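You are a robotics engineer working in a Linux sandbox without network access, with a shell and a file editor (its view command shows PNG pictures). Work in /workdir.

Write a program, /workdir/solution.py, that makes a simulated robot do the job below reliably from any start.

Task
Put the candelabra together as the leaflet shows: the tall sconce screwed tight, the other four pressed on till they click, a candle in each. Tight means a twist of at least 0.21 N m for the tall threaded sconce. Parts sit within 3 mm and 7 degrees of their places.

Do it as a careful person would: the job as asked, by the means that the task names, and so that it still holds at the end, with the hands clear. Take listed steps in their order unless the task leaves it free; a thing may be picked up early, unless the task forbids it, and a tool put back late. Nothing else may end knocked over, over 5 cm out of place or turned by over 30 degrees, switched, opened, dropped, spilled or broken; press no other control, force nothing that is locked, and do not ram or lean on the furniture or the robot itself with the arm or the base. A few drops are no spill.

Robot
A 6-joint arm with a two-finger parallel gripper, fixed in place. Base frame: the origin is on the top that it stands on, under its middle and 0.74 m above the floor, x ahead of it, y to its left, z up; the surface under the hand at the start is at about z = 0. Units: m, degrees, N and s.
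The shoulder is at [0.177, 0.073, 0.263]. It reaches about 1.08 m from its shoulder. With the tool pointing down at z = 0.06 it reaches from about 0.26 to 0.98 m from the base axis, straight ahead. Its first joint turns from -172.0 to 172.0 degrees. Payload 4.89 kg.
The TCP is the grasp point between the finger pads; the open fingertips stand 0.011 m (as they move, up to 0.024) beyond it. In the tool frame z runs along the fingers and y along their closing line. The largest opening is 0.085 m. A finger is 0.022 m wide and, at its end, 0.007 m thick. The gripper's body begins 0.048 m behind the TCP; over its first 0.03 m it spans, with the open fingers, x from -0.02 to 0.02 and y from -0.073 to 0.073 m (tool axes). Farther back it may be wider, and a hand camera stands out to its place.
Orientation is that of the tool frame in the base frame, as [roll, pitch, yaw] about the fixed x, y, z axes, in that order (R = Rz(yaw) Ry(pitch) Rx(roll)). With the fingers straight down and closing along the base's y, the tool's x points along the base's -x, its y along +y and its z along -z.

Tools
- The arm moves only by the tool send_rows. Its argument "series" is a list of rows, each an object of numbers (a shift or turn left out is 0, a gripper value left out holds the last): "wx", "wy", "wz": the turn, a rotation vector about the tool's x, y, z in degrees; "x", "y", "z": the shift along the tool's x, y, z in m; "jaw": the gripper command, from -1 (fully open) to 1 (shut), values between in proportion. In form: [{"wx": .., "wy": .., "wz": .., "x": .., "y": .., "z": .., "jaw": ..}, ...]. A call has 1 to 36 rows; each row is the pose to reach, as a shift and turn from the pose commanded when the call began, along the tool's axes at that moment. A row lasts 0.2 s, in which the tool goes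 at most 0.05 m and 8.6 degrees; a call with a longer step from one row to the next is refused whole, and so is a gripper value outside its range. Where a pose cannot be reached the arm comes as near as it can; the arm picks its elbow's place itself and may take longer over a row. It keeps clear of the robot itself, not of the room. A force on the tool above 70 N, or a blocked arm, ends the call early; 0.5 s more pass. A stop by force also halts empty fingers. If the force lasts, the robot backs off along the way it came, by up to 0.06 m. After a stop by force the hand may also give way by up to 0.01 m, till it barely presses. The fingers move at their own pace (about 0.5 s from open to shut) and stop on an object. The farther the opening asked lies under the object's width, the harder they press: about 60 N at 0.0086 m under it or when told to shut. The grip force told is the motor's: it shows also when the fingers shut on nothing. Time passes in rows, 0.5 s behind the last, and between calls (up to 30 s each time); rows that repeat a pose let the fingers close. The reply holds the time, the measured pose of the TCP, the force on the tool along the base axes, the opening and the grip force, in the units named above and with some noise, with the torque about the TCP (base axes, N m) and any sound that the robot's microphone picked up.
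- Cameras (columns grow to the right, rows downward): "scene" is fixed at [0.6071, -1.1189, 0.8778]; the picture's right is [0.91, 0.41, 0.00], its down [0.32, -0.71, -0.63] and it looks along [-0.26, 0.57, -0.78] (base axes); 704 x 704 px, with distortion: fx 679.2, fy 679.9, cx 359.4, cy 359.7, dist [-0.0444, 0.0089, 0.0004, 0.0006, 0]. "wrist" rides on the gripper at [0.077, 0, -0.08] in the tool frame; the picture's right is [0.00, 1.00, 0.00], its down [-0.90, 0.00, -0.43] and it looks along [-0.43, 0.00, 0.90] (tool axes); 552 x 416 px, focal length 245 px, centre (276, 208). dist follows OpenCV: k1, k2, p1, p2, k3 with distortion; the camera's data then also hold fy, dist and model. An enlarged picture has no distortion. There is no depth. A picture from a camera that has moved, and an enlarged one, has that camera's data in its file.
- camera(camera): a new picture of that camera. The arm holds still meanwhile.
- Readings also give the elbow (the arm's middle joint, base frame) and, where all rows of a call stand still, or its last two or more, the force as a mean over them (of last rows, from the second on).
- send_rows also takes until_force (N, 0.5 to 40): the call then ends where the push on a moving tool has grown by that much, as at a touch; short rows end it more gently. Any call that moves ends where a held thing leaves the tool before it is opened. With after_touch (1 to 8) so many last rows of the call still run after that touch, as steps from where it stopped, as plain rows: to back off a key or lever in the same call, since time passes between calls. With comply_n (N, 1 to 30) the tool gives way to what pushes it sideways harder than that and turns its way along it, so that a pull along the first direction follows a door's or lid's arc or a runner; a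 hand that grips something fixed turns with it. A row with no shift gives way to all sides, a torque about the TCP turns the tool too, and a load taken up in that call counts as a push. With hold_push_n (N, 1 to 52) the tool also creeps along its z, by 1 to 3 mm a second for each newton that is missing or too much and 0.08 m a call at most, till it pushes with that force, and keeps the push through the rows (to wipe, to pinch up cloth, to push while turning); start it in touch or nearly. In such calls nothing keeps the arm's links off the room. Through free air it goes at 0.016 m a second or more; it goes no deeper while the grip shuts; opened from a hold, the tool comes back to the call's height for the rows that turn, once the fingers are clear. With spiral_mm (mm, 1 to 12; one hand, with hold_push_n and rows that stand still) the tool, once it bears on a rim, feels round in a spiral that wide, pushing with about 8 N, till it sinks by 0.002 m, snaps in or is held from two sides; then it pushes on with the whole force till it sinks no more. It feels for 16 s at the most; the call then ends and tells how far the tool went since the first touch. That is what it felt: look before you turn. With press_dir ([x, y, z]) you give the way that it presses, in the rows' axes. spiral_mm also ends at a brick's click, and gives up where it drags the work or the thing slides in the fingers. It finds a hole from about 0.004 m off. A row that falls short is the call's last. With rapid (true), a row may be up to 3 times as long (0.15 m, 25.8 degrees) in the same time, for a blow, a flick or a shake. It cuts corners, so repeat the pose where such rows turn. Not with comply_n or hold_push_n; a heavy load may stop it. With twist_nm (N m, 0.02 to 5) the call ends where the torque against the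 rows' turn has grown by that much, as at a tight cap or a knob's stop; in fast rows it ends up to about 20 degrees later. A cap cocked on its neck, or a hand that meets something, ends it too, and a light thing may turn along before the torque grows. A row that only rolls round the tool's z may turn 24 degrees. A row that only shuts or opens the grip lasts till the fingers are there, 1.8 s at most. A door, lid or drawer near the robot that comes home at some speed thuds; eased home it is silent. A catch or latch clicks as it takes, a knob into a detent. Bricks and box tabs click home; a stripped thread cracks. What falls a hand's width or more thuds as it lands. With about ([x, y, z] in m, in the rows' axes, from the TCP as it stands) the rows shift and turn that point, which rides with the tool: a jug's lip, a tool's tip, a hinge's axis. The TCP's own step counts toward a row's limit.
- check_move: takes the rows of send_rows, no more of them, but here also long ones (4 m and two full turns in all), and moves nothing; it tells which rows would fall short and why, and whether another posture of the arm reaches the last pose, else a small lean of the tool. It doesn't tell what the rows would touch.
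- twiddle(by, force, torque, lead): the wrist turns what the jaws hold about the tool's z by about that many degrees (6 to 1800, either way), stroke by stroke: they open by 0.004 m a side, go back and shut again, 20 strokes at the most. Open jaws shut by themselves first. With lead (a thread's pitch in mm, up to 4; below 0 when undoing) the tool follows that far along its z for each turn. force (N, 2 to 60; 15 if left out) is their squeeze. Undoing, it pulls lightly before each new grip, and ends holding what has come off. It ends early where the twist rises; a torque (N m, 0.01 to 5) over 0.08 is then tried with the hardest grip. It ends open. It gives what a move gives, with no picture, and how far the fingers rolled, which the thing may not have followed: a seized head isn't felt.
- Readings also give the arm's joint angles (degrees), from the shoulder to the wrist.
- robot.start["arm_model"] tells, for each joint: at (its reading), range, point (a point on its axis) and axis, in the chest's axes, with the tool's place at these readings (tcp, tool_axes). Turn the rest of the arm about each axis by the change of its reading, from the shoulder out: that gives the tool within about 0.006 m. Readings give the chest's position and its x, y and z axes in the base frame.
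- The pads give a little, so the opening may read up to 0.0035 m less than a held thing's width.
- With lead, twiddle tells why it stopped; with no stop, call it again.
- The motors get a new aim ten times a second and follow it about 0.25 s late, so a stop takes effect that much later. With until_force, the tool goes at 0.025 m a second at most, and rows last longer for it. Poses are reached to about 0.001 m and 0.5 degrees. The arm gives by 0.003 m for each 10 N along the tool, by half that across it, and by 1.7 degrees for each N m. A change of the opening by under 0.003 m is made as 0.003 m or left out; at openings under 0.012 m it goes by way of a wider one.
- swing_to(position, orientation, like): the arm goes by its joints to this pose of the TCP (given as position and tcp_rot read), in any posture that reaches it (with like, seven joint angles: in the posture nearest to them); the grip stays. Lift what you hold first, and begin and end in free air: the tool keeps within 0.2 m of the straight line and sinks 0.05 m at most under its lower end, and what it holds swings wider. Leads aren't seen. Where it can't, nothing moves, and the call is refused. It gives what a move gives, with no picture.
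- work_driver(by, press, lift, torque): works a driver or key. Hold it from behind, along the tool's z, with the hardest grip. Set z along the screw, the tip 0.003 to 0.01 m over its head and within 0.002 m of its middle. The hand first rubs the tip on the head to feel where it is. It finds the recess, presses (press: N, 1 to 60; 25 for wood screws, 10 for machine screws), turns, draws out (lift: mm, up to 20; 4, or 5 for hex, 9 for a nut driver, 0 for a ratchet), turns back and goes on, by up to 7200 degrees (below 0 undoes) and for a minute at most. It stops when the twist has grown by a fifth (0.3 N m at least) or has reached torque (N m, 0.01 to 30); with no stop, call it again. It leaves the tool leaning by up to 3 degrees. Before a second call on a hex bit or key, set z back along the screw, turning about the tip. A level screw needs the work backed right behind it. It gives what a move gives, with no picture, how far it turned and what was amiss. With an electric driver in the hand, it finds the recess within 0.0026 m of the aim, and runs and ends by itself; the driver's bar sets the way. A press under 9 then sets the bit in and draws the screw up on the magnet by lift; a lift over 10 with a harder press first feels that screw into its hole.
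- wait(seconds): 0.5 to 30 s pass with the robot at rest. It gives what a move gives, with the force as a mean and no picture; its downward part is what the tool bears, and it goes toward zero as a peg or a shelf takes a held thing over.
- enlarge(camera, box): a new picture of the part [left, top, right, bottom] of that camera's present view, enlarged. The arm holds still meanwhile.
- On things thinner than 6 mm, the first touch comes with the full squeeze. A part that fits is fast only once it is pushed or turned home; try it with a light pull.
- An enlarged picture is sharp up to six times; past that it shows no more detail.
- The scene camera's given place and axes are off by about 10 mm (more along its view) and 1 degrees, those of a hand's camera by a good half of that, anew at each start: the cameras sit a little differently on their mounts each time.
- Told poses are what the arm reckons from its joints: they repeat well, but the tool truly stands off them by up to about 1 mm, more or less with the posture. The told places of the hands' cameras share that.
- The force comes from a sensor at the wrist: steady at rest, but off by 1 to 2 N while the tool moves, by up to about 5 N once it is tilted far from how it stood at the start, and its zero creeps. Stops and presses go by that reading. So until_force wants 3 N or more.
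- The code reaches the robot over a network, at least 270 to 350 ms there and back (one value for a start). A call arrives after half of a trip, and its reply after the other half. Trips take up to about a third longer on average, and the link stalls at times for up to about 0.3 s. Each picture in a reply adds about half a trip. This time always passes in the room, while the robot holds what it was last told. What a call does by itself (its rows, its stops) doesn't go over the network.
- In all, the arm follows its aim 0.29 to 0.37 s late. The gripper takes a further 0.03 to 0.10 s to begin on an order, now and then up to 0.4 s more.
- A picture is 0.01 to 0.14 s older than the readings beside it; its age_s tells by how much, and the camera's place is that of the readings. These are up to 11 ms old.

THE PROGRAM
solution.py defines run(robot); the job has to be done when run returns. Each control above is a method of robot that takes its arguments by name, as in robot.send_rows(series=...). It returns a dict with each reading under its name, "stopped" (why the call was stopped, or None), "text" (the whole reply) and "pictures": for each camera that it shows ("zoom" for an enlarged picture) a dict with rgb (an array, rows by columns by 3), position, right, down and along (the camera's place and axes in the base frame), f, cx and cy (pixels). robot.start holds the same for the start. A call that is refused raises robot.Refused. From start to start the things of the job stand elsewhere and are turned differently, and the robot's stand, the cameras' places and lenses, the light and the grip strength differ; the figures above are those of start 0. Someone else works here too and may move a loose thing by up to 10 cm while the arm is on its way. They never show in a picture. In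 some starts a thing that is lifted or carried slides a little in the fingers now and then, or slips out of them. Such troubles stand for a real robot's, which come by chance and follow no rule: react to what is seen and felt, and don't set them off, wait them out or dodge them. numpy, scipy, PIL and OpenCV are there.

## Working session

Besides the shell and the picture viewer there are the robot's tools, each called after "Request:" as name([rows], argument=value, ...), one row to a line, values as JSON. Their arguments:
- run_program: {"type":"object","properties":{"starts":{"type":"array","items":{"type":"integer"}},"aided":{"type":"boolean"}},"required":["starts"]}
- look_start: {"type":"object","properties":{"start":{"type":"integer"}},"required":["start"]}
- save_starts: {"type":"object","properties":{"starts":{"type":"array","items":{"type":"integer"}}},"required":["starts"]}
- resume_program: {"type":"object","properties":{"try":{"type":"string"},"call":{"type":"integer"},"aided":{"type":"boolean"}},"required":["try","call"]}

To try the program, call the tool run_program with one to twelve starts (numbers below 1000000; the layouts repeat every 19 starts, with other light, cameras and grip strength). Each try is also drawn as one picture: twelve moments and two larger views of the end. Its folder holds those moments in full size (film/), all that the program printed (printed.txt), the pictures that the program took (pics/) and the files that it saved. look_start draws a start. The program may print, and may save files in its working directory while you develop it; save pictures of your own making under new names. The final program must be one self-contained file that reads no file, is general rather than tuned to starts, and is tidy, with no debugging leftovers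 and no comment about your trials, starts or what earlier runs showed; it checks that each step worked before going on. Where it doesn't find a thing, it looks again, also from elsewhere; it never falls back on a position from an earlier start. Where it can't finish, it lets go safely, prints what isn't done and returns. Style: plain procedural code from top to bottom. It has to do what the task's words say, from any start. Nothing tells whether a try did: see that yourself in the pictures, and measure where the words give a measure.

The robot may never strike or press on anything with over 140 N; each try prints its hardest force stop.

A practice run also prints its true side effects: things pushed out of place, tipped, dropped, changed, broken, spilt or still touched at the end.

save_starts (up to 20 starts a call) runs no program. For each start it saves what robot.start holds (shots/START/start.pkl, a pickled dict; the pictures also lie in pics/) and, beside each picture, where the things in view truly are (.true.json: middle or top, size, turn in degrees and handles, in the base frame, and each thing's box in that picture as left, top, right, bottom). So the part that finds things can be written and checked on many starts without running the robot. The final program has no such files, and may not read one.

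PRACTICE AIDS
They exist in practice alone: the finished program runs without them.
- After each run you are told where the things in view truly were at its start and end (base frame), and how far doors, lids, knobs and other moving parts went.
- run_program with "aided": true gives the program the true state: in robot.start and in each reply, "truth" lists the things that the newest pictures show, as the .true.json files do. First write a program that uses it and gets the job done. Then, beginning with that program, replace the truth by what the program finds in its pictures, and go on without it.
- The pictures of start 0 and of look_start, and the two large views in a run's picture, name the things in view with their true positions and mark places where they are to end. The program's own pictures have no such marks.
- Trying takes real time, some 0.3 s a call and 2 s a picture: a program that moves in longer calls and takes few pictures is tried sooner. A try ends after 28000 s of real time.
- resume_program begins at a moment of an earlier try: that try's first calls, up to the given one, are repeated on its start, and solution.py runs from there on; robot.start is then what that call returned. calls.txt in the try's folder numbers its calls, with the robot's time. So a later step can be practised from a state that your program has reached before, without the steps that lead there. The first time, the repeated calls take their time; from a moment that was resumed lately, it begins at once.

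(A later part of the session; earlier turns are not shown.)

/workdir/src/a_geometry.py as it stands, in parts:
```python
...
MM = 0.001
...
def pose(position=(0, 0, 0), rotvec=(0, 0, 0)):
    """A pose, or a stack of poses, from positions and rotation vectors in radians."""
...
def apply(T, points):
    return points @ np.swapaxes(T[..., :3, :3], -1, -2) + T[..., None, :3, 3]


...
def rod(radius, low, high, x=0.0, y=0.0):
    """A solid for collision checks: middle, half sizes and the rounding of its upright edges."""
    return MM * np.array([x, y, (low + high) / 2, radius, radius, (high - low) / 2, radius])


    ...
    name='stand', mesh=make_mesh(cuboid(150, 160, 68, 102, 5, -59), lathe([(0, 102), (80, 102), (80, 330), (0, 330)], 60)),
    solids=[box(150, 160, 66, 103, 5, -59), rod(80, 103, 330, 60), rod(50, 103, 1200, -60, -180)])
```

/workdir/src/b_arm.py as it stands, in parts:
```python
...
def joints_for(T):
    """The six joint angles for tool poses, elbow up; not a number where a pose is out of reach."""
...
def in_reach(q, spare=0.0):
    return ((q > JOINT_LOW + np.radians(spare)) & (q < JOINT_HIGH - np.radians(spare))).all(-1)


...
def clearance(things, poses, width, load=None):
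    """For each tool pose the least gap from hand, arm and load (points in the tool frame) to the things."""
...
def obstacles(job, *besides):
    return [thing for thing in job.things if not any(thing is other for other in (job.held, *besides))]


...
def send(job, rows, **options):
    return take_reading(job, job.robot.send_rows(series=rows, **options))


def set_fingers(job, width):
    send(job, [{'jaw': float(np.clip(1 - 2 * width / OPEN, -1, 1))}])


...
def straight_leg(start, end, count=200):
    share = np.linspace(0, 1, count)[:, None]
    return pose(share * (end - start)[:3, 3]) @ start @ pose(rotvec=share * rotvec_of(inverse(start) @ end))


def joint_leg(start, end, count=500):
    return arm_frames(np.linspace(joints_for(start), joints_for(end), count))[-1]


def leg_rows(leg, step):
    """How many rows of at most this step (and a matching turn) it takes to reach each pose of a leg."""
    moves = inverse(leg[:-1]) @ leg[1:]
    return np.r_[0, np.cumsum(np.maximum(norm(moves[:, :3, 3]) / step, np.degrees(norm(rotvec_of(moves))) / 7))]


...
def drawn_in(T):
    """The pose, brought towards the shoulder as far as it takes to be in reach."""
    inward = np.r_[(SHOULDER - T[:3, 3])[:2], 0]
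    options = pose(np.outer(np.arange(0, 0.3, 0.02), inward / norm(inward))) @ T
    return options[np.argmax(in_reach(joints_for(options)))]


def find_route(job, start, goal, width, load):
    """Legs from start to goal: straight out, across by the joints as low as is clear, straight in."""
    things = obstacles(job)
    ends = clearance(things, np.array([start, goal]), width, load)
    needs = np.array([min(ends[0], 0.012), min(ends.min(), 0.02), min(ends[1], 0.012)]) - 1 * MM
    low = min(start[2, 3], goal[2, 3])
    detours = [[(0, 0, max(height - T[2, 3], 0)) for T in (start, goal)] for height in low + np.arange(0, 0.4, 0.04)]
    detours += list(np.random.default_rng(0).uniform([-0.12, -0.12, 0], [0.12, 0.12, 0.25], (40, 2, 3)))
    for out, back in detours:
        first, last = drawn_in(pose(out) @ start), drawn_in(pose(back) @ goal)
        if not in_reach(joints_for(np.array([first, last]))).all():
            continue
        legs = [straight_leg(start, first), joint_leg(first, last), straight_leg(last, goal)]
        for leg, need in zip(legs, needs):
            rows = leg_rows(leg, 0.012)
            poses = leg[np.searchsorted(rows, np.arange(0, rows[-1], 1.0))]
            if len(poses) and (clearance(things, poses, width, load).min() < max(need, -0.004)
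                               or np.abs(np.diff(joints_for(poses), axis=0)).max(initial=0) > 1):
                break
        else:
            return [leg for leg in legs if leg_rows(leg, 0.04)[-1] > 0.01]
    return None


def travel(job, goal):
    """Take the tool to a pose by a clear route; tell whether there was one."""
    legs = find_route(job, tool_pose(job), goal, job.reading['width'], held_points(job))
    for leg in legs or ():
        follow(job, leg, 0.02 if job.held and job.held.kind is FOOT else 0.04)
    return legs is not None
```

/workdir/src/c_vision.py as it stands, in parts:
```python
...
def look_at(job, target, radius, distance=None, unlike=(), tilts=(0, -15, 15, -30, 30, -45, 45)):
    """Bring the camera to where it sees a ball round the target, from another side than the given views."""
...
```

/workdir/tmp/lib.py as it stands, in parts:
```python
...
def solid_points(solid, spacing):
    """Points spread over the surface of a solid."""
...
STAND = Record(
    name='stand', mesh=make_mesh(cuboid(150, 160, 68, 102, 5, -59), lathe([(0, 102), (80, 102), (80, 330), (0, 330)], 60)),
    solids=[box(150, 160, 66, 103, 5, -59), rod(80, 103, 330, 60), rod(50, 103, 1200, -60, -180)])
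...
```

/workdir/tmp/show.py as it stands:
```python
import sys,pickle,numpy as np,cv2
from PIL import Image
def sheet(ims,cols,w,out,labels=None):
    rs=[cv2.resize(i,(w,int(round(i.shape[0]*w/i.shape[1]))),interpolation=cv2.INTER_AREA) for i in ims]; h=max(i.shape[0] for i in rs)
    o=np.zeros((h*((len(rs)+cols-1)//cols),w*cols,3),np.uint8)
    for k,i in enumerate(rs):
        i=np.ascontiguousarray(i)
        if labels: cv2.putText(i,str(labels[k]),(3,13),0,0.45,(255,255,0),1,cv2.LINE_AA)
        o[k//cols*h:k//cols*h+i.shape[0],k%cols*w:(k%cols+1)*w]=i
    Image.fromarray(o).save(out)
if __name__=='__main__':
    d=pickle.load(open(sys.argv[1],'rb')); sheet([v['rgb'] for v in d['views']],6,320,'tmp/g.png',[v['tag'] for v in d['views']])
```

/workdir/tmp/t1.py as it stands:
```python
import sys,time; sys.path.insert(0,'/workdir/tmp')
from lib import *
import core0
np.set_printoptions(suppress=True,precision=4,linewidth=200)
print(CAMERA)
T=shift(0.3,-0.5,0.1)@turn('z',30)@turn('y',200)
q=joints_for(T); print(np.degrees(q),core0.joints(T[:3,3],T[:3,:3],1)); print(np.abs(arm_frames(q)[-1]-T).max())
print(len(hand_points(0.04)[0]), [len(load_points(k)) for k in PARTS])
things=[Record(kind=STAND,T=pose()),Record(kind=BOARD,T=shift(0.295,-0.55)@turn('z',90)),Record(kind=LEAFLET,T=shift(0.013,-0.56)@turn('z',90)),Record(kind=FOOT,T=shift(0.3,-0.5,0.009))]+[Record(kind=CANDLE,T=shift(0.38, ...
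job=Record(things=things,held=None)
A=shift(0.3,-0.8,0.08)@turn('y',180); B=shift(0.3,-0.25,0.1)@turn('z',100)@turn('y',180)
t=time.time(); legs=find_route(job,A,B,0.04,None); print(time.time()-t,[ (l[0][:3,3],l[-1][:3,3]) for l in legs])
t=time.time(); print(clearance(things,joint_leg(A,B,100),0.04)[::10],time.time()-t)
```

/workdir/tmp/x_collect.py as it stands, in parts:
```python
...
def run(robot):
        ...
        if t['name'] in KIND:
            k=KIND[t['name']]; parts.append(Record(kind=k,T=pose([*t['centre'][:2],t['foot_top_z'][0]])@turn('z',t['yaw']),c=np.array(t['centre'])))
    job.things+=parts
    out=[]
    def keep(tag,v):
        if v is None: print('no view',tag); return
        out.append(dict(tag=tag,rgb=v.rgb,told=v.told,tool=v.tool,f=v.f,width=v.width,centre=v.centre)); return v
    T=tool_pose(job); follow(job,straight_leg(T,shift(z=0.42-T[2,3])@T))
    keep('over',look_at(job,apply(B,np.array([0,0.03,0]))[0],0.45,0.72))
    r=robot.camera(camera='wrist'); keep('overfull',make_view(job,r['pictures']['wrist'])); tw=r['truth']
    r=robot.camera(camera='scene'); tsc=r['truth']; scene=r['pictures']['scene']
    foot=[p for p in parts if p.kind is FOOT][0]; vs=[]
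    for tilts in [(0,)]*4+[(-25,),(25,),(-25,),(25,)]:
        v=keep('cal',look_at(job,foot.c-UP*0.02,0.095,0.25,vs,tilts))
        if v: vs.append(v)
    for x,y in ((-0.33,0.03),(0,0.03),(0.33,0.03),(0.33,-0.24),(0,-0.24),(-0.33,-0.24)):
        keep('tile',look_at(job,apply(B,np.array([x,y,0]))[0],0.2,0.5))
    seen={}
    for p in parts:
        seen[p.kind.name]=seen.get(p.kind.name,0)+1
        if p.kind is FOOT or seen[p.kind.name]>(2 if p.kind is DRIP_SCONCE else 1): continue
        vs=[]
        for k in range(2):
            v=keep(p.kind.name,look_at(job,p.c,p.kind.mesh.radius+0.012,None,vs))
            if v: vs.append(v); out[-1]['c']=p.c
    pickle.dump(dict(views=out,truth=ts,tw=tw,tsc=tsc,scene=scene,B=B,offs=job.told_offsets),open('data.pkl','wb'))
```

View /workdir/tmp/g.png

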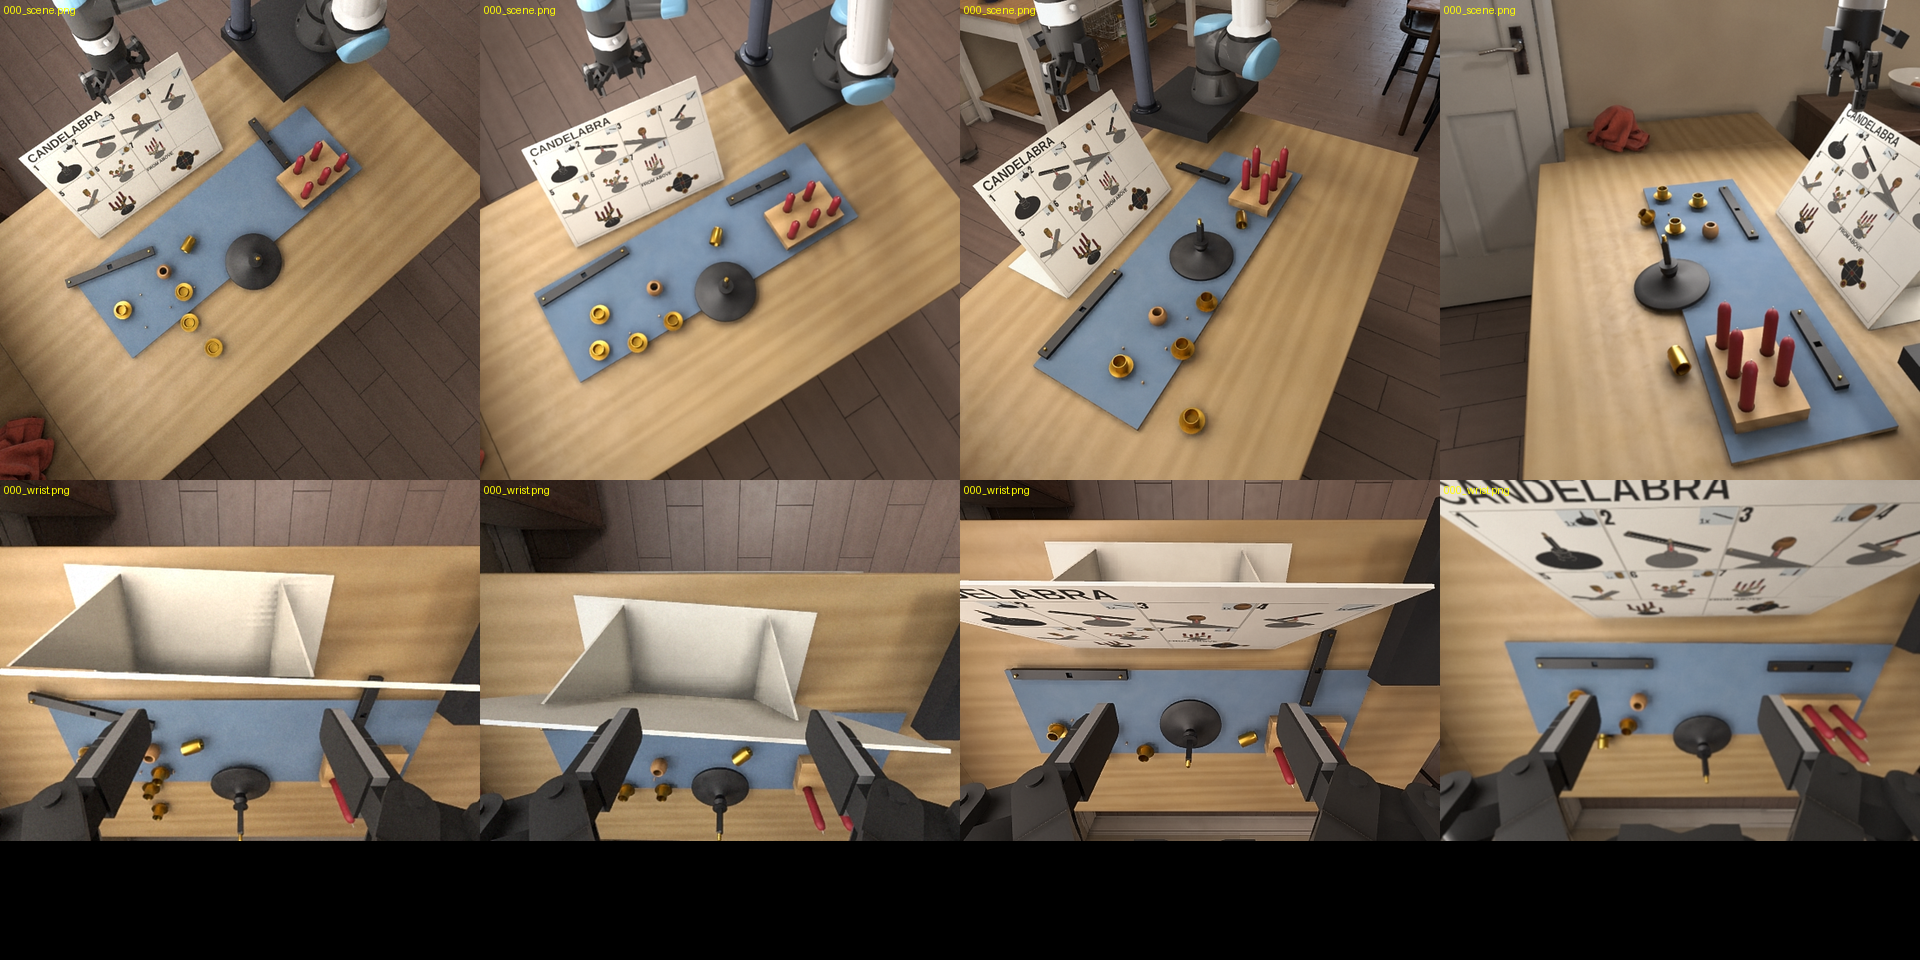

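```bash
cd /workdir && cat > tmp/t3.py <<'E'
import sys,time,pickle; sys.path.insert(0,'/workdir/tmp')
from lib import *
from show import sheet
ims=[]
for s in (1,7,12,17,0,5,10,2,15):
    d=pickle.load(open(f'shots/{s}/start.pkl','rb')); p=d['pictures']['scene']
    im=cv2.resize(p['rgb'],None,fx=2,fy=2,interpolation=cv2.INTER_CUBIC)
    C=np.c_[p['right'],p['down'],p['along']]
    K=np.array([[p['f'],0,p['cx']],[0,p['fy'],p['cy']],[0,0,1]])
    def pr(X): return cv2.projectPoints((X-p['position'])@C,np.zeros(3),np.zeros(3),K,np.array(p['dist'],float))[0][:,0]*2
    for sol in STAND.solids:
        X=solid_points(sol,0.03); X=X[X[:,2]<0.6]
        for u in pr(X): 
            if np.abs(u).max()<3000: cv2.circle(im,(int(u[0]),int(u[1])),2,(0,255,0),-1)
    c=pr(np.array([[0,-0.1,0.15]]))[0]; x0=int(np.clip(c[0]-350,0,708)); y0=int(np.clip(c[1]-350,0,708))
    ims.append(im[y0:y0+700,x0:x0+700])
sheet(ims,3,600,'tmp/g.png',[1,7,12,17,0,5,10,2,15])
E
python tmp/t3.py
```

```text
(no output)
```

View /workdir/tmp/g.png

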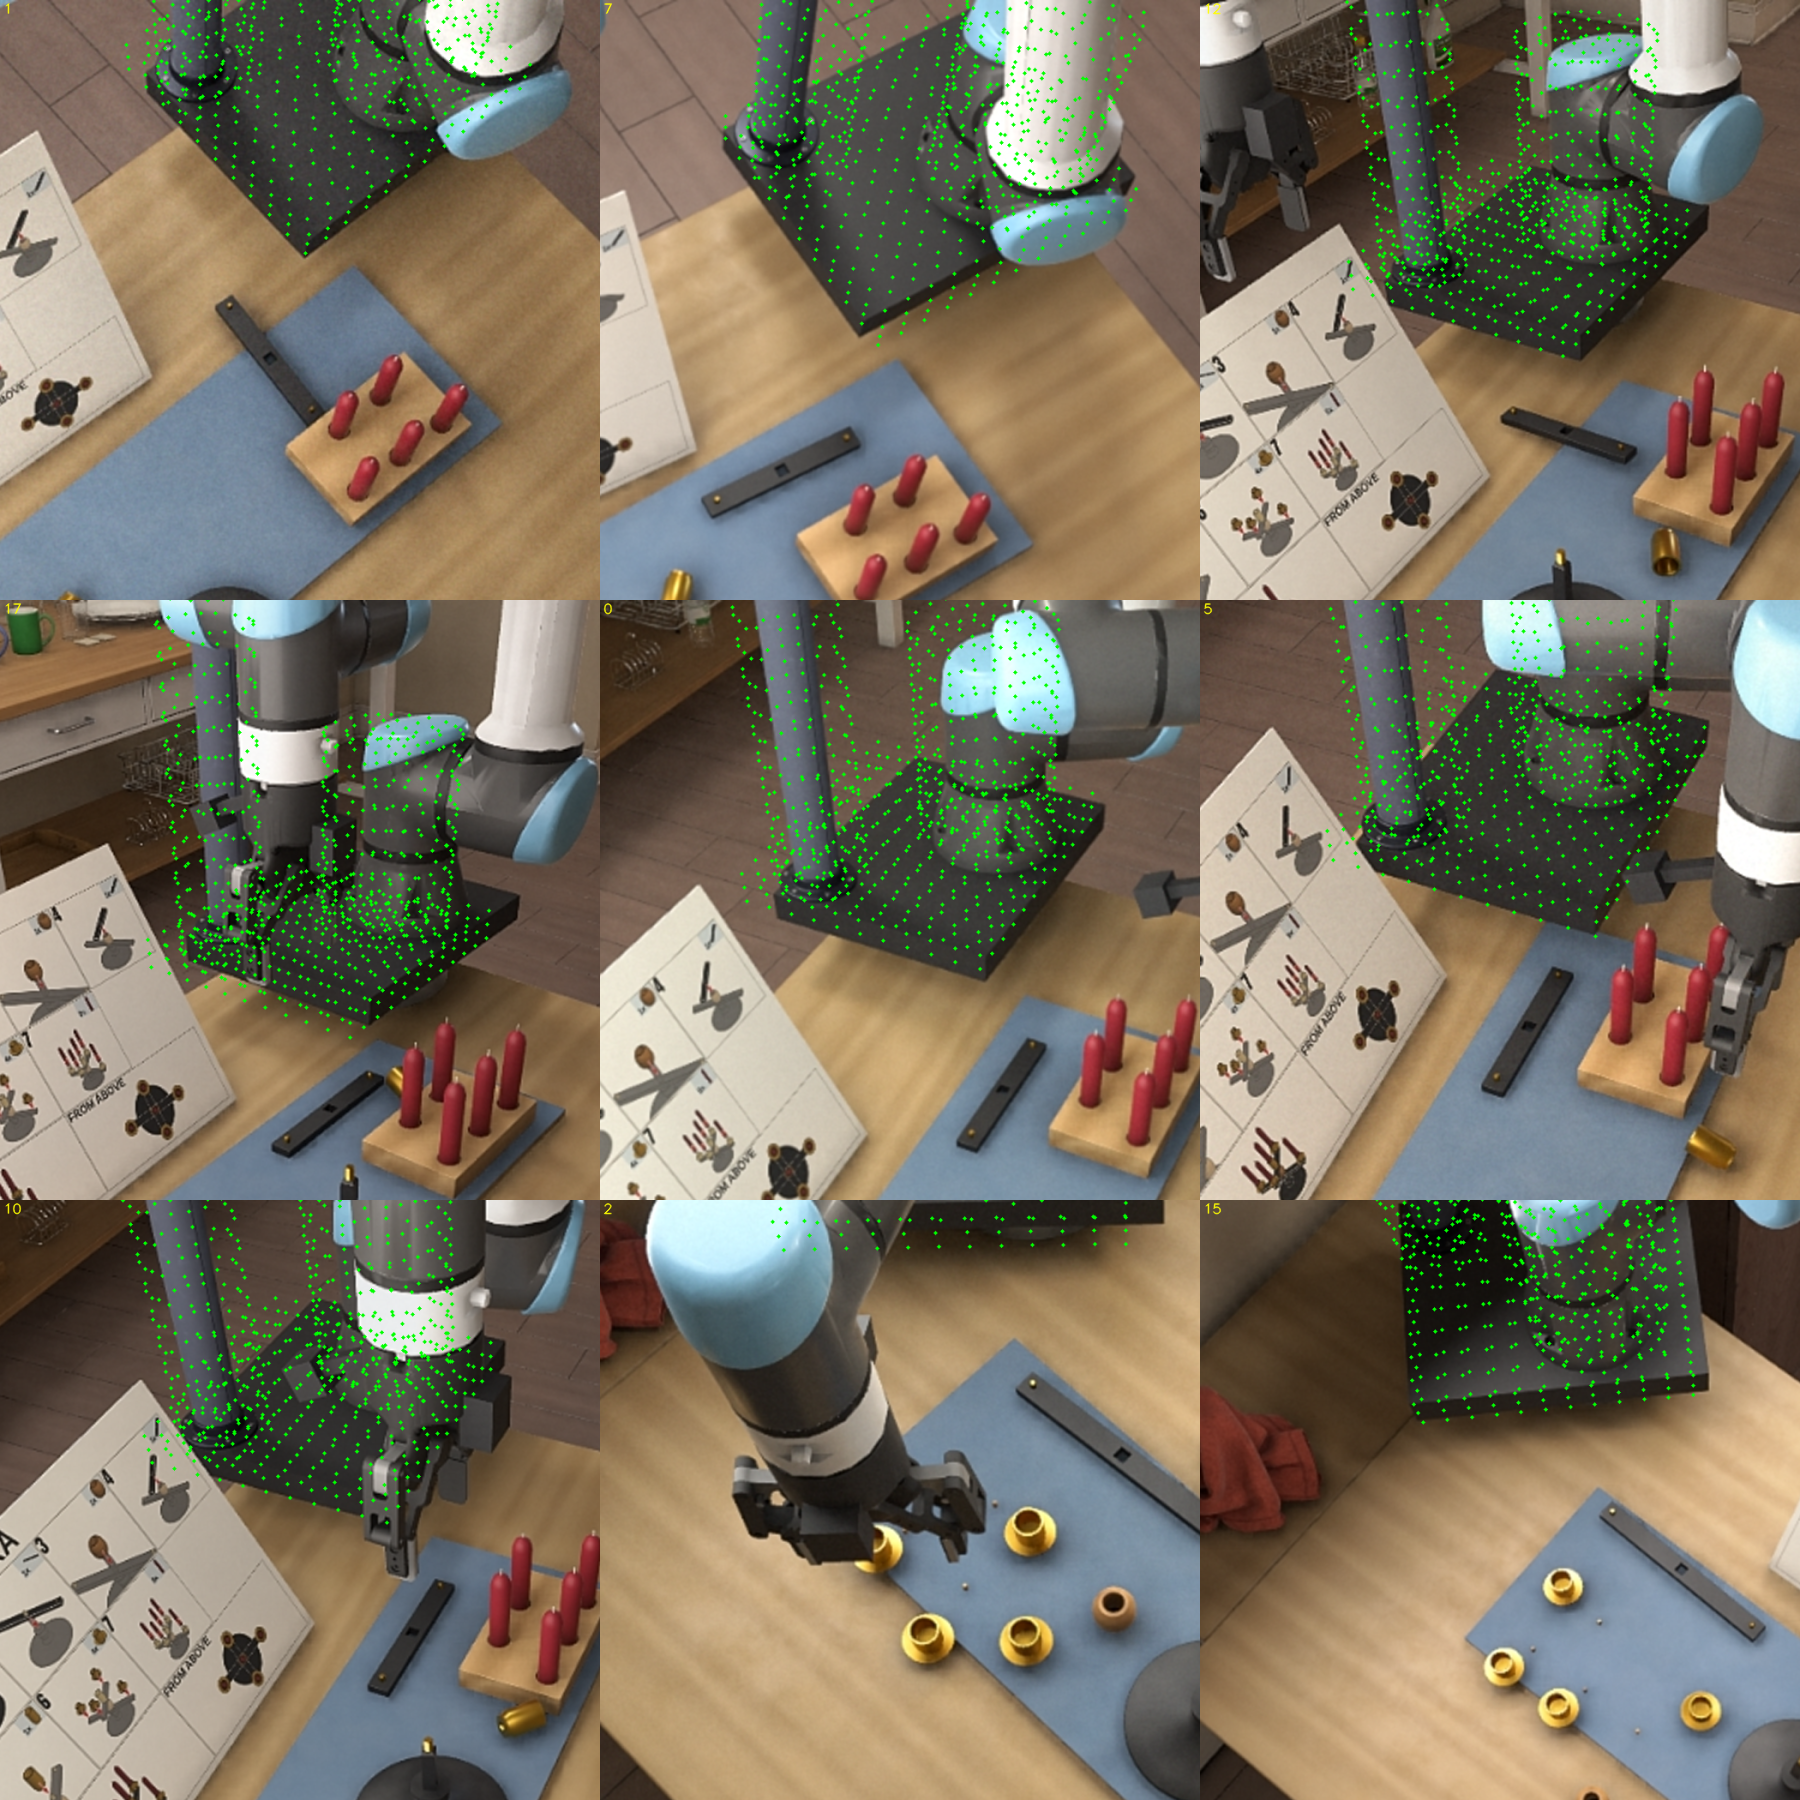

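```bash
cd /workdir && python - <<'E'
import re
p='src/a_geometry.py'; s=open(p).read()
s=s.replace("rod(50, 103, 1200, -60, -180)","rod(28, 103, 1200, -88, -168)")
open(p,'w').write(s)
p='src/b_arm.py'; s=open(p).read()
a=s.index("def find_route"); b=s.index("def travel")
s=s[:a]+'''def leg_is_clear(things, leg, width, load, straight):
    """A straight leg may stay as tight as its ends are; any other must soon leave them for free air."""
    rows = leg_rows(leg, 0.012)
    at = np.linspace(0, rows[-1], int(rows[-1]) + 2)
    poses = leg[np.searchsorted(rows, at - 1e-9)]
    gap = clearance(things, poses, width, load)
    if straight:
        need = min(gap[0], 0.012)
    else:
        need = np.minimum(np.minimum(gap[0] + 3 * MM * at, gap[-1] + 3 * MM * at[::-1]), 0.02)
    return (gap > np.maximum(need - 1 * MM, -0.1)).all() and np.abs(np.diff(joints_for(poses), axis=0)).max() < 1


def find_route(job, start, goal, width, load):
    """Legs from start to goal: straight out, across by the joints as low as is clear, straight in."""
    things = obstacles(job)
    low = min(start[2, 3], goal[2, 3])
    detours = [[(0, 0, max(height - T[2, 3], 0)) for T in (start, goal)] for height in low + np.arange(0, 0.4, 0.04)]
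    detours += list(np.random.default_rng(0).uniform([-0.12, -0.12, 0], [0.12, 0.12, 0.25], (40, 2, 3)))
    for out, back in detours:
        first, last = drawn_in(pose(out) @ start), drawn_in(pose(back) @ goal)
        if not in_reach(joints_for(np.array([first, last]))).all():
            continue
        legs = [straight_leg(start, first), joint_leg(first, last), straight_leg(goal, last)]
        if all(leg_is_clear(things, legs[k], width, load, k != 1) for k in (0, 2, 1)):
            return [leg for leg in (legs[0], legs[1], legs[2][::-1]) if leg_rows(leg, 0.04)[-1] > 0.01]
    return None


'''+s[b:]
open(p,'w').write(s)
p='tmp/x_collect.py'; s=open(p).read()
s=s.replace("    pickle.dump(","    set_fingers(job,0); send(job,[{}]*2); print('grip',job.reading['grasp_force'])\n    pickle.dump(")
s=s.replace("keep('over',look_at(job,apply(B,np.array([0,0.03,0]))[0],0.45,0.72))","keep('over',look_at(job,apply(B,np.array([0,0.08,0]))[0],0.6,0.75))")
open(p,'w').write(s)
E
cat src/a_geometry.py src/b_arm.py > tmp/lib.py; cat src/a_geometry.py src/b_arm.py src/c_vision.py tmp/x_collect.py > solution.py; python tmp/t1.py
```

```text
[[ 0.     -0.9027 -0.4302  0.077 ]
 [ 1.      0.      0.      0.    ]
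 [ 0.     -0.4302  0.9027 -0.0795]
 [ 0.      0.      0.      1.    ]]
[ -69.7095   28.7014  114.6102  146.8242  109.7016 -100.3196] [ -69.7095   28.7014    0.      114.6102  146.8242  109.7016 -100.3196]
3.3306690738754696e-16
870 [496, 130, 100, 74, 94, 56, 56]
0.10891151428222656 [(array([ 0.3 , -0.8 ,  0.08]), array([ 0.3 , -0.8 ,  0.16])), (array([ 0.3 , -0.8 ,  0.16]), array([ 0.3 , -0.25,  0.16])), (array([ 0.3 , -0.25,  0.16]), array([ 0.3 , -0.25,  0.1 ]))]
[0.0407 0.0522 0.055  0.055  0.0466 0.0094 0.0012 0.0449 0.0168 0.0064] 0.05946969985961914
```

Request:
run_program(starts=[1,7,9,10,11,12,14,16,17,18], aided=true)

```text
start 1: the program ran to its end; ended at 150 s after 67 calls; force stops 0; side effects: none; picture: runs/021_start1/film.png
truly, at the start (base frame, m): iron candelabra foot middle [0.433, -0.553, 0.068], turned 102.0 degrees; long cross arm middle [0.196, -0.853, 0.018], turned -108.0 degrees; short red candle middle [0.38, -0.335, 0.068], turned 90.0 degrees; short red candle middle [0.38, -0.275, 0.068], turned 90.0 degrees; short cross arm middle [0.2, -0.303, 0.018], turned -4.0 degrees; short red candle middle [0.38, -0.215, 0.068], turned 90.0 degrees; short red candle middle [0.315, -0.305, 0.068], turned 90.0 degrees; oak spacer bead middle [0.3, -0.75, 0.025], turned 90.0 degrees; short red candle middle [0.315, -0.245, 0.068], turned 90.0 degrees; drip sconce middle [0.309, -0.893, 0.026], turned 24.0 degrees; drip sconce middle [0.531, -0.773, 0.017], turned -59.0 degrees; drip sconce middle [0.443, -0.781, 0.017], turned 7.0 degrees; drip sconce middle [0.373, -0.743, 0.026], turned 124.0 degrees; tall threaded sconce middle [0.283, -0.657, 0.024], turned 109.0 degrees; candelabra leaflet middle [0.023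, -0.619, 0.133], turned 88.0 degrees; blue felt board middle [0.295, -0.55, 0.018], turned 90.0 degrees
truly, at the end (base frame, m): iron candelabra foot middle [0.433, -0.553, 0.068], turned 102.0 degrees; long cross arm middle [0.196, -0.853, 0.018], turned -108.0 degrees; short red candle middle [0.38, -0.335, 0.068], turned 90.0 degrees; short red candle middle [0.38, -0.275, 0.068], turned 90.0 degrees; short cross arm middle [0.2, -0.303, 0.018], turned -4.0 degrees; short red candle middle [0.38, -0.215, 0.068], turned 90.0 degrees; short red candle middle [0.315, -0.305, 0.068], turned 90.0 degrees; oak spacer bead middle [0.3, -0.75, 0.025], turned 90.0 degrees; short red candle middle [0.315, -0.245, 0.068], turned 90.0 degrees; drip sconce middle [0.309, -0.893, 0.026], turned 24.0 degrees; drip sconce middle [0.531, -0.773, 0.017], turned -59.0 degrees; drip sconce middle [0.443, -0.781, 0.017], turned 7.0 degrees; drip sconce middle [0.373, -0.743, 0.026], turned 124.0 degrees; tall threaded sconce middle [0.283, -0.657, 0.024], turned 109.0 degrees; blue felt board middle [0.295, -0.55, 0.018], turned 90.0 degrees; candelabra leaflet middle [0.023, -0.619, 0.133], turned 88.0 degrees
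16 5 90.0
grip 43.4

start 7: the program ran to its end; ended at 146 s after 66 calls; force stops 0; side effects: none; picture: runs/021_start7/film.png
truly, at the start (base frame, m): iron candelabra foot middle [0.412, -0.564, 0.069], turned -160.0 degrees; long cross arm middle [0.2, -0.842, 0.018], turned 93.0 degrees; short red candle middle [0.379, -0.352, 0.068], turned 90.0 degrees; short red candle middle [0.379, -0.292, 0.068], turned 90.0 degrees; short cross arm middle [0.219, -0.349, 0.018], turned 87.0 degrees; short red candle middle [0.378, -0.232, 0.068], turned 90.0 degrees; short red candle middle [0.314, -0.323, 0.068], turned 90.0 degrees; oak spacer bead middle [0.32, -0.709, 0.025], turned -144.0 degrees; short red candle middle [0.313, -0.263, 0.068], turned 90.0 degrees; drip sconce middle [0.308, -0.853, 0.026], turned 90.0 degrees; drip sconce middle [0.384, -0.892, 0.026], turned 90.0 degrees; drip sconce middle [0.414, -0.807, 0.026], turned -96.0 degrees; drip sconce middle [0.412, -0.71, 0.026], turned 10.0 degrees; tall threaded sconce middle [0.282, -0.512, 0.024], turned 135.0 degrees; candelabra leaflet middle [0.039, -0.612, 0.133], turned 86.0 degrees
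truly, at the end (base frame, m): iron candelabra foot middle [0.412, -0.564, 0.069], turned -160.0 degrees; long cross arm middle [0.2, -0.842, 0.018], turned 93.0 degrees; short red candle middle [0.379, -0.352, 0.068], turned 90.0 degrees; short red candle middle [0.379, -0.292, 0.068], turned 90.0 degrees; short cross arm middle [0.219, -0.349, 0.018], turned 87.0 degrees; short red candle middle [0.378, -0.232, 0.068], turned 90.0 degrees; short red candle middle [0.314, -0.323, 0.068], turned 90.0 degrees; oak spacer bead middle [0.32, -0.709, 0.025], turned -144.0 degrees; short red candle middle [0.313, -0.263, 0.068], turned 90.0 degrees; drip sconce middle [0.308, -0.853, 0.026], turned 90.0 degrees; drip sconce middle [0.384, -0.892, 0.026], turned 90.0 degrees; drip sconce middle [0.414, -0.807, 0.026], turned -96.0 degrees; drip sconce middle [0.412, -0.71, 0.026], turned 10.0 degrees; tall threaded sconce middle [0.282, -0.512, 0.024], turned 135.0 degrees; blue felt board middle [0.296, -0.568, 0.018], turned 90.0 degrees; candelabra leaflet middle [0.039, -0.612, 0.133], turned 86.0 degrees
15 5 90.0
grip 29.2

start 9: the program ran to its end; ended at 152 s after 68 calls; force stops 0; side effects: none; picture: runs/021_start9/film.png
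truly, at the start (base frame, m): iron candelabra foot middle [0.393, -0.571, 0.069], turned -115.0 degrees; long cross arm middle [0.215, -0.77, 0.018], turned 90.0 degrees; short red candle middle [0.38, -0.335, 0.068], turned 90.0 degrees; short red candle middle [0.38, -0.275, 0.068], turned 90.0 degrees; short cross arm middle [0.22, -0.315, 0.018], turned 90.0 degrees; short red candle middle [0.38, -0.215, 0.068], turned 90.0 degrees; short red candle middle [0.315, -0.305, 0.068], turned 90.0 degrees; oak spacer bead middle [0.327, -0.729, 0.025], turned 11.0 degrees; short red candle middle [0.315, -0.245, 0.068], turned 90.0 degrees; drip sconce middle [0.305, -0.835, 0.026], turned 90.0 degrees; drip sconce middle [0.435, -0.865, 0.017], turned 141.0 degrees; drip sconce middle [0.38, -0.795, 0.026], turned 90.0 degrees; drip sconce middle [0.451, -0.748, 0.017], turned 119.0 degrees; tall threaded sconce middle [0.237, -0.182, 0.024], turned 42.0 degrees
truly, at the end (base frame, m): iron candelabra foot middle [0.393, -0.571, 0.069], turned -115.0 degrees; long cross arm middle [0.215, -0.77, 0.018], turned 90.0 degrees; short red candle middle [0.38, -0.335, 0.068], turned 90.0 degrees; short red candle middle [0.38, -0.275, 0.068], turned 90.0 degrees; short cross arm middle [0.22, -0.315, 0.018], turned 90.0 degrees; short red candle middle [0.38, -0.215, 0.068], turned 90.0 degrees; short red candle middle [0.315, -0.305, 0.068], turned 90.0 degrees; oak spacer bead middle [0.327, -0.729, 0.025], turned 11.0 degrees; short red candle middle [0.315, -0.245, 0.068], turned 90.0 degrees; drip sconce middle [0.305, -0.835, 0.026], turned 90.0 degrees; drip sconce middle [0.435, -0.865, 0.017], turned 141.0 degrees; drip sconce middle [0.38, -0.795, 0.026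], turned 90.0 degrees; drip sconce middle [0.451, -0.748, 0.017], turned 119.0 degrees; tall threaded sconce middle [0.237, -0.182, 0.024], turned 42.0 degrees; blue felt board middle [0.295, -0.55, 0.018], turned 90.0 degrees; candelabra leaflet middle [0.013, -0.56, 0.133], turned 90.0 degrees
14 5 90.0
grip 36.4

start 10: the program ran to its end; ended at 146 s after 68 calls; force stops 0; side effects: none; picture: runs/021_start10/film.png
truly, at the start (base frame, m): iron candelabra foot middle [0.336, -0.53, 0.069], turned 108.0 degrees; long cross arm middle [0.215, -0.77, 0.018], turned 90.0 degrees; short red candle middle [0.38, -0.335, 0.068], turned 90.0 degrees; short red candle middle [0.38, -0.275, 0.068], turned 90.0 degrees; short cross arm middle [0.22, -0.315, 0.018], turned 90.0 degrees; short red candle middle [0.38, -0.215, 0.068], turned 90.0 degrees; short red candle middle [0.315, -0.305, 0.068], turned 90.0 degrees; oak spacer bead middle [0.317, -0.695, 0.025], turned -161.0 degrees; short red candle middle [0.315, -0.245, 0.068], turned 90.0 degrees; drip sconce middle [0.308, -0.812, 0.026], turned 9.0 degrees; drip sconce middle [0.502, -0.898, 0.017], turned -120.0 degrees; drip sconce middle [0.433, -0.826, 0.017], turned 177.0 degrees; drip sconce middle [0.414, -0.708, 0.026], turned 67.0 degrees; tall threaded sconce middle [0.372, -0.391, 0.024], turned -121.0 degrees; blue felt board middle [0.295, -0.55, 0.018], turned 90.0 degrees; candelabra leaflet middle [0.016, -0.542, 0.133], turned 91.0 degrees
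truly, at the end (base frame, m): iron candelabra foot middle [0.336, -0.53, 0.069], turned 108.0 degrees; long cross arm middle [0.215, -0.77, 0.018], turned 90.0 degrees; short red candle middle [0.38, -0.335, 0.068], turned 90.0 degrees; short red candle middle [0.38, -0.275, 0.068], turned 90.0 degrees; short cross arm middle [0.22, -0.315, 0.018], turned 90.0 degrees; short red candle middle [0.38, -0.215, 0.068], turned 90.0 degrees; short red candle middle [0.315, -0.305, 0.068], turned 90.0 degrees; oak spacer bead middle [0.317, -0.695, 0.025], turned -161.0 degrees; short red candle middle [0.315, -0.245, 0.068], turned 90.0 degrees; drip sconce middle [0.308, -0.812, 0.026], turned 9.0 degrees; drip sconce middle [0.502, -0.898, 0.017], turned -120.0 degrees; drip sconce middle [0.433, -0.826, 0.017], turned 177.0 degrees; drip sconce middle [0.414, -0.708, 0.026], turned 67.0 degrees; tall threaded sconce middle [0.372, -0.391, 0.024], turned -121.0 degrees; blue felt board middle [0.295, -0.55, 0.018], turned 90.0 degrees; candelabra leaflet middle [0.016, -0.542, 0.133], turned 91.0 degrees
16 5 90.0
grip 34.6

start 11: the program ran to its end; ended at 144 s after 63 calls; force stops 0; side effects: none; picture: runs/021_start11/film.png
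truly, at the start (base frame, m): iron candelabra foot middle [0.301, -0.537, 0.069], turned 0.0 degrees; long cross arm middle [0.104, -0.851, 0.018], turned -113.0 degrees; short red candle middle [0.28, -0.335, 0.068], turned 90.0 degrees; short red candle middle [0.28, -0.275, 0.068], turned 90.0 degrees; short cross arm middle [0.12, -0.315, 0.018], turned 90.0 degrees; short red candle middle [0.28, -0.215, 0.068], turned 90.0 degrees; short red candle middle [0.215, -0.305, 0.068], turned 90.0 degrees; oak spacer bead middle [0.2, -0.75, 0.025], turned 90.0 degrees; short red candle middle [0.215, -0.245, 0.068], turned 90.0 degrees; drip sconce middle [0.205, -0.835, 0.026], turned 90.0 degrees; drip sconce middle [0.301, -0.868, 0.026], turned 126.0 degrees; drip sconce middle [0.345, -0.78, 0.017], turned 129.0 degrees; drip sconce middle [0.196, -0.691, 0.026], turned 89.0 degrees; tall threaded sconce middle [0.18, -0.635, 0.024], turned -41.0 degrees
truly, at the end (base frame, m): iron candelabra foot middle [0.301, -0.537, 0.069], turned 0.0 degrees; long cross arm middle [0.104, -0.851, 0.018], turned -113.0 degrees; short red candle middle [0.28, -0.335, 0.068], turned 90.0 degrees; short red candle middle [0.28, -0.275, 0.068], turned 90.0 degrees; short cross arm middle [0.12, -0.315, 0.018], turned 90.0 degrees; short red candle middle [0.28, -0.215, 0.068], turned 90.0 degrees; short red candle middle [0.215, -0.305, 0.068], turned 90.0 degrees; oak spacer bead middle [0.2, -0.75, 0.025], turned 90.0 degrees; short red candle middle [0.215, -0.245, 0.068], turned 90.0 degrees; drip sconce middle [0.205, -0.835, 0.026], turned 90.0 degrees; drip sconce middle [0.301, -0.868, 0.026], turned 126.0 degrees; drip sconce middle [0.345, -0.78, 0.017],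 turned 129.0 degrees; drip sconce middle [0.196, -0.691, 0.026], turned 89.0 degrees; tall threaded sconce middle [0.18, -0.635, 0.024], turned -41.0 degrees; blue felt board middle [0.195, -0.55, 0.018], turned 90.0 degrees; candelabra leaflet middle [-0.081, -0.49, 0.133], turned 92.0 degrees
14 5 90.0
grip 33.5

start 12: the program ran to its end; ended at 154 s after 68 calls; force stops 0; side effects: none; picture: runs/021_start12/film.png
truly, at the start (base frame, m): iron candelabra foot middle [0.32, -0.55, 0.069], turned 90.0 degrees; long cross arm middle [0.177, -0.805, 0.018], turned 89.0 degrees; short red candle middle [0.38, -0.335, 0.068], turned 90.0 degrees; short red candle middle [0.38, -0.275, 0.068], turned 90.0 degrees; short cross arm middle [0.166, -0.279, 0.017], turned -7.0 degrees; short red candle middle [0.38, -0.215, 0.068], turned 90.0 degrees; short red candle middle [0.315, -0.305, 0.068], turned 90.0 degrees; oak spacer bead middle [0.33, -0.746, 0.025], turned -155.0 degrees; short red candle middle [0.315, -0.245, 0.068], turned 90.0 degrees; drip sconce middle [0.329, -0.871, 0.026], turned 88.0 degrees; drip sconce middle [0.496, -0.891, 0.017], turned -78.0 degrees; drip sconce middle [0.412, -0.784, 0.026], turned 61.0 degrees; drip sconce middle [0.4, -0.667, 0.026], turned 7.0 degrees; tall threaded sconce middle [0.353, -0.408, 0.024], turned 96.0 degrees; candelabra leaflet middle [0.025, -0.581, 0.133], turned 90.0 degrees; blue felt board middle [0.295, -0.55, 0.018], turned 90.0 degrees
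truly, at the end (base frame, m): iron candelabra foot middle [0.32, -0.55, 0.069], turned 90.0 degrees; long cross arm middle [0.177, -0.805, 0.018], turned 89.0 degrees; short red candle middle [0.38, -0.335, 0.068], turned 90.0 degrees; short red candle middle [0.38, -0.275, 0.068], turned 90.0 degrees; short cross arm middle [0.166, -0.279, 0.017], turned -7.0 degrees; short red candle middle [0.38, -0.215, 0.068], turned 90.0 degrees; short red candle middle [0.315, -0.305, 0.068], turned 90.0 degrees; oak spacer bead middle [0.33, -0.746, 0.025], turned -155.0 degrees; drip sconce middle [0.329, -0.871, 0.026], turned 88.0 degrees; drip sconce middle [0.496, -0.891, 0.017], turned -78.0 degrees; drip sconce middle [0.412, -0.784, 0.026], turned 61.0 degrees; drip sconce middle [0.4, -0.667, 0.026], turned 7.0 degrees; tall threaded sconce middle [0.353, -0.408, 0.024], turned 96.0 degrees; blue felt board middle [0.295, -0.55, 0.018], turned 90.0 degrees; candelabra leaflet middle [0.025, -0.581, 0.133], turned 90.0 degrees
16 5 90.0
grip 34.8

start 14: the program ran to its end; ended at 154 s after 67 calls; force stops 0; side effects: none; picture: runs/021_start14/film.png
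truly, at the start (base frame, m): iron candelabra foot middle [0.342, -0.573, 0.069], turned 153.0 degrees; long cross arm middle [0.196, -0.81, 0.018], turned 86.0 degrees; short red candle middle [0.38, -0.335, 0.068], turned 90.0 degrees; short red candle middle [0.38, -0.275, 0.068], turned 90.0 degrees; short cross arm middle [0.22, -0.315, 0.018], turned 90.0 degrees; short red candle middle [0.38, -0.215, 0.068], turned 90.0 degrees; short red candle middle [0.315, -0.305, 0.068], turned 90.0 degrees; oak spacer bead middle [0.3, -0.75, 0.025], turned 90.0 degrees; short red candle middle [0.315, -0.245, 0.068], turned 90.0 degrees; drip sconce middle [0.308, -0.867, 0.026], turned 118.0 degrees; drip sconce middle [0.489, -0.864, 0.017], turned -173.0 degrees; drip sconce middle [0.506, -0.776, 0.017], turned -106.0 degrees; drip sconce middle [0.361, -0.737, 0.026], turned -178.0 degrees; tall threaded sconce middle [0.39, -0.421, 0.024], turned -31.0 degrees
truly, at the end (base frame, m): iron candelabra foot middle [0.342, -0.573, 0.069], turned 153.0 degrees; long cross arm middle [0.196, -0.81, 0.018], turned 86.0 degrees; short red candle middle [0.38, -0.335, 0.068], turned 90.0 degrees; short red candle middle [0.38, -0.275, 0.068], turned 90.0 degrees; short red candle middle [0.38, -0.215, 0.068], turned 90.0 degrees; short red candle middle [0.315, -0.305, 0.068], turned 90.0 degrees; oak spacer bead middle [0.3, -0.75, 0.025], turned 90.0 degrees; short red candle middle [0.315, -0.245, 0.068], turned 90.0 degrees; drip sconce middle [0.308, -0.867, 0.026], turned 118.0 degrees; drip sconce middle [0.489, -0.864, 0.017], turned -173.0 degrees; drip sconce middle [0.506, -0.776, 0.017], turned -106.0 degrees; drip sconce middle [0.361, -0.737, 0.026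], turned -178.0 degrees; tall threaded sconce middle [0.39, -0.421, 0.024], turned -31.0 degrees; blue felt board middle [0.295, -0.55, 0.018], turned 90.0 degrees; candelabra leaflet middle [0.017, -0.489, 0.133], turned 88.0 degrees
14 5 90.0
grip 40.6

start 16: the program ran to its end; ended at 163 s after 71 calls; force stops 0; side effects: none; picture: runs/021_start16/film.png
truly, at the start (base frame, m): iron candelabra foot middle [0.43, -0.538, 0.068], turned -106.0 degrees; long cross arm middle [0.212, -0.774, 0.018], turned 90.0 degrees; short red candle middle [0.38, -0.34, 0.068], turned 90.0 degrees; short red candle middle [0.38, -0.28, 0.068], turned 90.0 degrees; short cross arm middle [0.22, -0.319, 0.018], turned 90.0 degrees; short red candle middle [0.381, -0.22, 0.068], turned 90.0 degrees; short red candle middle [0.315, -0.309, 0.068], turned 90.0 degrees; oak spacer bead middle [0.304, -0.687, 0.025], turned 68.0 degrees; short red candle middle [0.315, -0.249, 0.068], turned 90.0 degrees; drip sconce middle [0.298, -0.823, 0.026], turned -134.0 degrees; drip sconce middle [0.377, -0.88, 0.026], turned 90.0 degrees; drip sconce middle [0.432, -0.789, 0.019], turned 38.0 degrees; drip sconce middle [0.378, -0.72, 0.026], turned 90.0 degrees; tall threaded sconce middle [0.452, -0.343, 0.015], turned 7.0 degrees; candelabra leaflet middle [0.017, -0.554, 0.133], turned 91.0 degrees; blue felt board middle [0.294, -0.554, 0.018], turned 90.0 degrees
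truly, at the end (base frame, m): iron candelabra foot middle [0.43, -0.538, 0.068], turned -106.0 degrees; long cross arm middle [0.212, -0.774, 0.018], turned 90.0 degrees; short red candle middle [0.38, -0.34, 0.068], turned 90.0 degrees; short red candle middle [0.38, -0.28, 0.068], turned 90.0 degrees; short cross arm middle [0.22, -0.319, 0.018], turned 90.0 degrees; short red candle middle [0.381, -0.22, 0.068], turned 90.0 degrees; short red candle middle [0.315, -0.309, 0.068], turned 90.0 degrees; oak spacer bead middle [0.304, -0.687, 0.025], turned 68.0 degrees; short red candle middle [0.315, -0.249, 0.068], turned 90.0 degrees; drip sconce middle [0.377, -0.88, 0.026], turned 90.0 degrees; drip sconce middle [0.432, -0.789, 0.019], turned 38.0 degrees; tall threaded sconce middle [0.452, -0.343, 0.015], turned 7.0 degrees; blue felt board middle [0.294, -0.554, 0.018], turned 90.0 degrees
16 5 90.0
grip 45.7

start 17: the program ran to its end; ended at 146 s after 67 calls; force stops 0; side effects: none; picture: runs/021_start17/film.png
truly, at the start (base frame, m): iron candelabra foot middle [0.328, -0.506, 0.069], turned 103.0 degrees; long cross arm middle [0.165, -0.77, 0.018], turned 90.0 degrees; short red candle middle [0.33, -0.335, 0.068], turned 90.0 degrees; short red candle middle [0.33, -0.275, 0.068], turned 90.0 degrees; short cross arm middle [0.17, -0.315, 0.018], turned 90.0 degrees; short red candle middle [0.33, -0.215, 0.068], turned 90.0 degrees; short red candle middle [0.265, -0.305, 0.068], turned 90.0 degrees; oak spacer bead middle [0.356, -0.693, 0.025], turned 41.0 degrees; short red candle middle [0.265, -0.245, 0.068], turned 90.0 degrees; drip sconce middle [0.252, -0.881, 0.026], turned 164.0 degrees; drip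 sconce middle [0.358, -0.88, 0.026], turned -103.0 degrees; drip sconce middle [0.278, -0.793, 0.026], turned -68.0 degrees; drip sconce middle [0.273, -0.687, 0.026], turned -156.0 degrees; tall threaded sconce middle [0.216, -0.236, 0.024], turned -27.0 degrees; blue felt board middle [0.245, -0.55, 0.018], turned 90.0 degrees; candelabra leaflet middle [-0.021, -0.56, 0.133], turned 93.0 degrees
truly, at the end (base frame, m): iron candelabra foot middle [0.328, -0.506, 0.069], turned 103.0 degrees; long cross arm middle [0.165, -0.77, 0.018], turned 90.0 degrees; short red candle middle [0.33, -0.335, 0.068], turned 90.0 degrees; short red candle middle [0.33, -0.275, 0.068], turned 90.0 degrees; short cross arm middle [0.17, -0.315, 0.018], turned 90.0 degrees; short red candle middle [0.33, -0.215, 0.068], turned 90.0 degrees; short red candle middle [0.265, -0.305, 0.068], turned 90.0 degrees; oak spacer bead middle [0.356, -0.693, 0.025], turned 41.0 degrees; short red candle middle [0.265, -0.245, 0.068], turned 90.0 degrees; drip sconce middle [0.252, -0.881, 0.026], turned 164.0 degrees; drip sconce middle [0.358, -0.88, 0.026], turned -103.0 degrees; drip sconce middle [0.278, -0.793, 0.026], turned -68.0 degrees; drip sconce middle [0.273, -0.687, 0.026], turned -156.0 degrees; tall threaded sconce middle [0.216, -0.236, 0.024], turned -27.0 degrees; blue felt board middle [0.245, -0.55, 0.018], turned 90.0 degrees; candelabra leaflet middle [-0.021, -0.56, 0.133], turned 93.0 degrees
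16 5 90.0
grip 42.8

start 18: the program ran to its end; ended at 83 s after 26 calls; force stops 0; side effects: none; picture: runs/021_start18/film.png
truly, at the start (base frame, m): iron candelabra foot middle [0.41, -0.62, 0.069], turned 91.0 degrees; long cross arm middle [0.171, -0.833, 0.018], turned -89.0 degrees; short red candle middle [0.38, -0.335, 0.068], turned 90.0 degrees; short red candle middle [0.38, -0.275, 0.068], turned 90.0 degrees; short cross arm middle [0.22, -0.315, 0.018], turned 90.0 degrees; short red candle middle [0.38, -0.215, 0.068], turned 90.0 degrees; short red candle middle [0.315, -0.305, 0.068], turned 90.0 degrees; oak spacer bead middle [0.3, -0.75, 0.025], turned 90.0 degrees; short red candle middle [0.315, -0.245, 0.068], turned 90.0 degrees; drip sconce middle [0.302, -0.855, 0.026], turned 144.0 degrees; drip sconce middle [0.38, -0.875, 0.026], turned 90.0 degrees; drip sconce middle [0.38, -0.795, 0.026], turned 90.0 degrees; drip sconce middle [0.522, -0.752, 0.017], turned 56.0 degrees; tall threaded sconce middle [0.417, -0.411, 0.024], turned 169.0 degrees; blue felt board middle [0.295, -0.55, 0.018], turned 90.0 degrees; candelabra leaflet middle [0.035, -0.616, 0.133], turned 92.0 degrees
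truly, at the end (base frame, m): iron candelabra foot middle [0.41, -0.62, 0.069], turned 91.0 degrees; long cross arm middle [0.171, -0.833, 0.018], turned -89.0 degrees; short red candle middle [0.38, -0.335, 0.068], turned 90.0 degrees; short red candle middle [0.38, -0.275, 0.068], turned 90.0 degrees; short cross arm middle [0.22, -0.315, 0.018], turned 90.0 degrees; short red candle middle [0.38, -0.215, 0.068], turned 90.0 degrees; short red candle middle [0.315, -0.305, 0.068], turned 90.0 degrees; oak spacer bead middle [0.3, -0.75, 0.025], turned 90.0 degrees; short red candle middle [0.315, -0.245, 0.068], turned 90.0 degrees; drip sconce middle [0.302, -0.855, 0.026], turned 144.0 degrees; drip sconce middle [0.38, -0.875, 0.026], turned 90.0 degrees; drip sconce middle [0.38, -0.795, 0.026], turned 90.0 degrees; drip sconce middle [0.522, -0.752, 0.017], turned 56.0 degrees; tall threaded sconce middle [0.417, -0.411, 0.024], turned 169.0 degrees
16 5 90.0
no view tile
no view tile
no view tile
no view tile
no view tile
no view long arm
no view long arm
no view candle
no view candle
no view short arm
no view short arm
no view bead
no view bead
no view drip sconce
no view drip sconce
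no view drip sconce
no view drip sconce
no view tall sconce
no view tall sconce
grip 51.1
```

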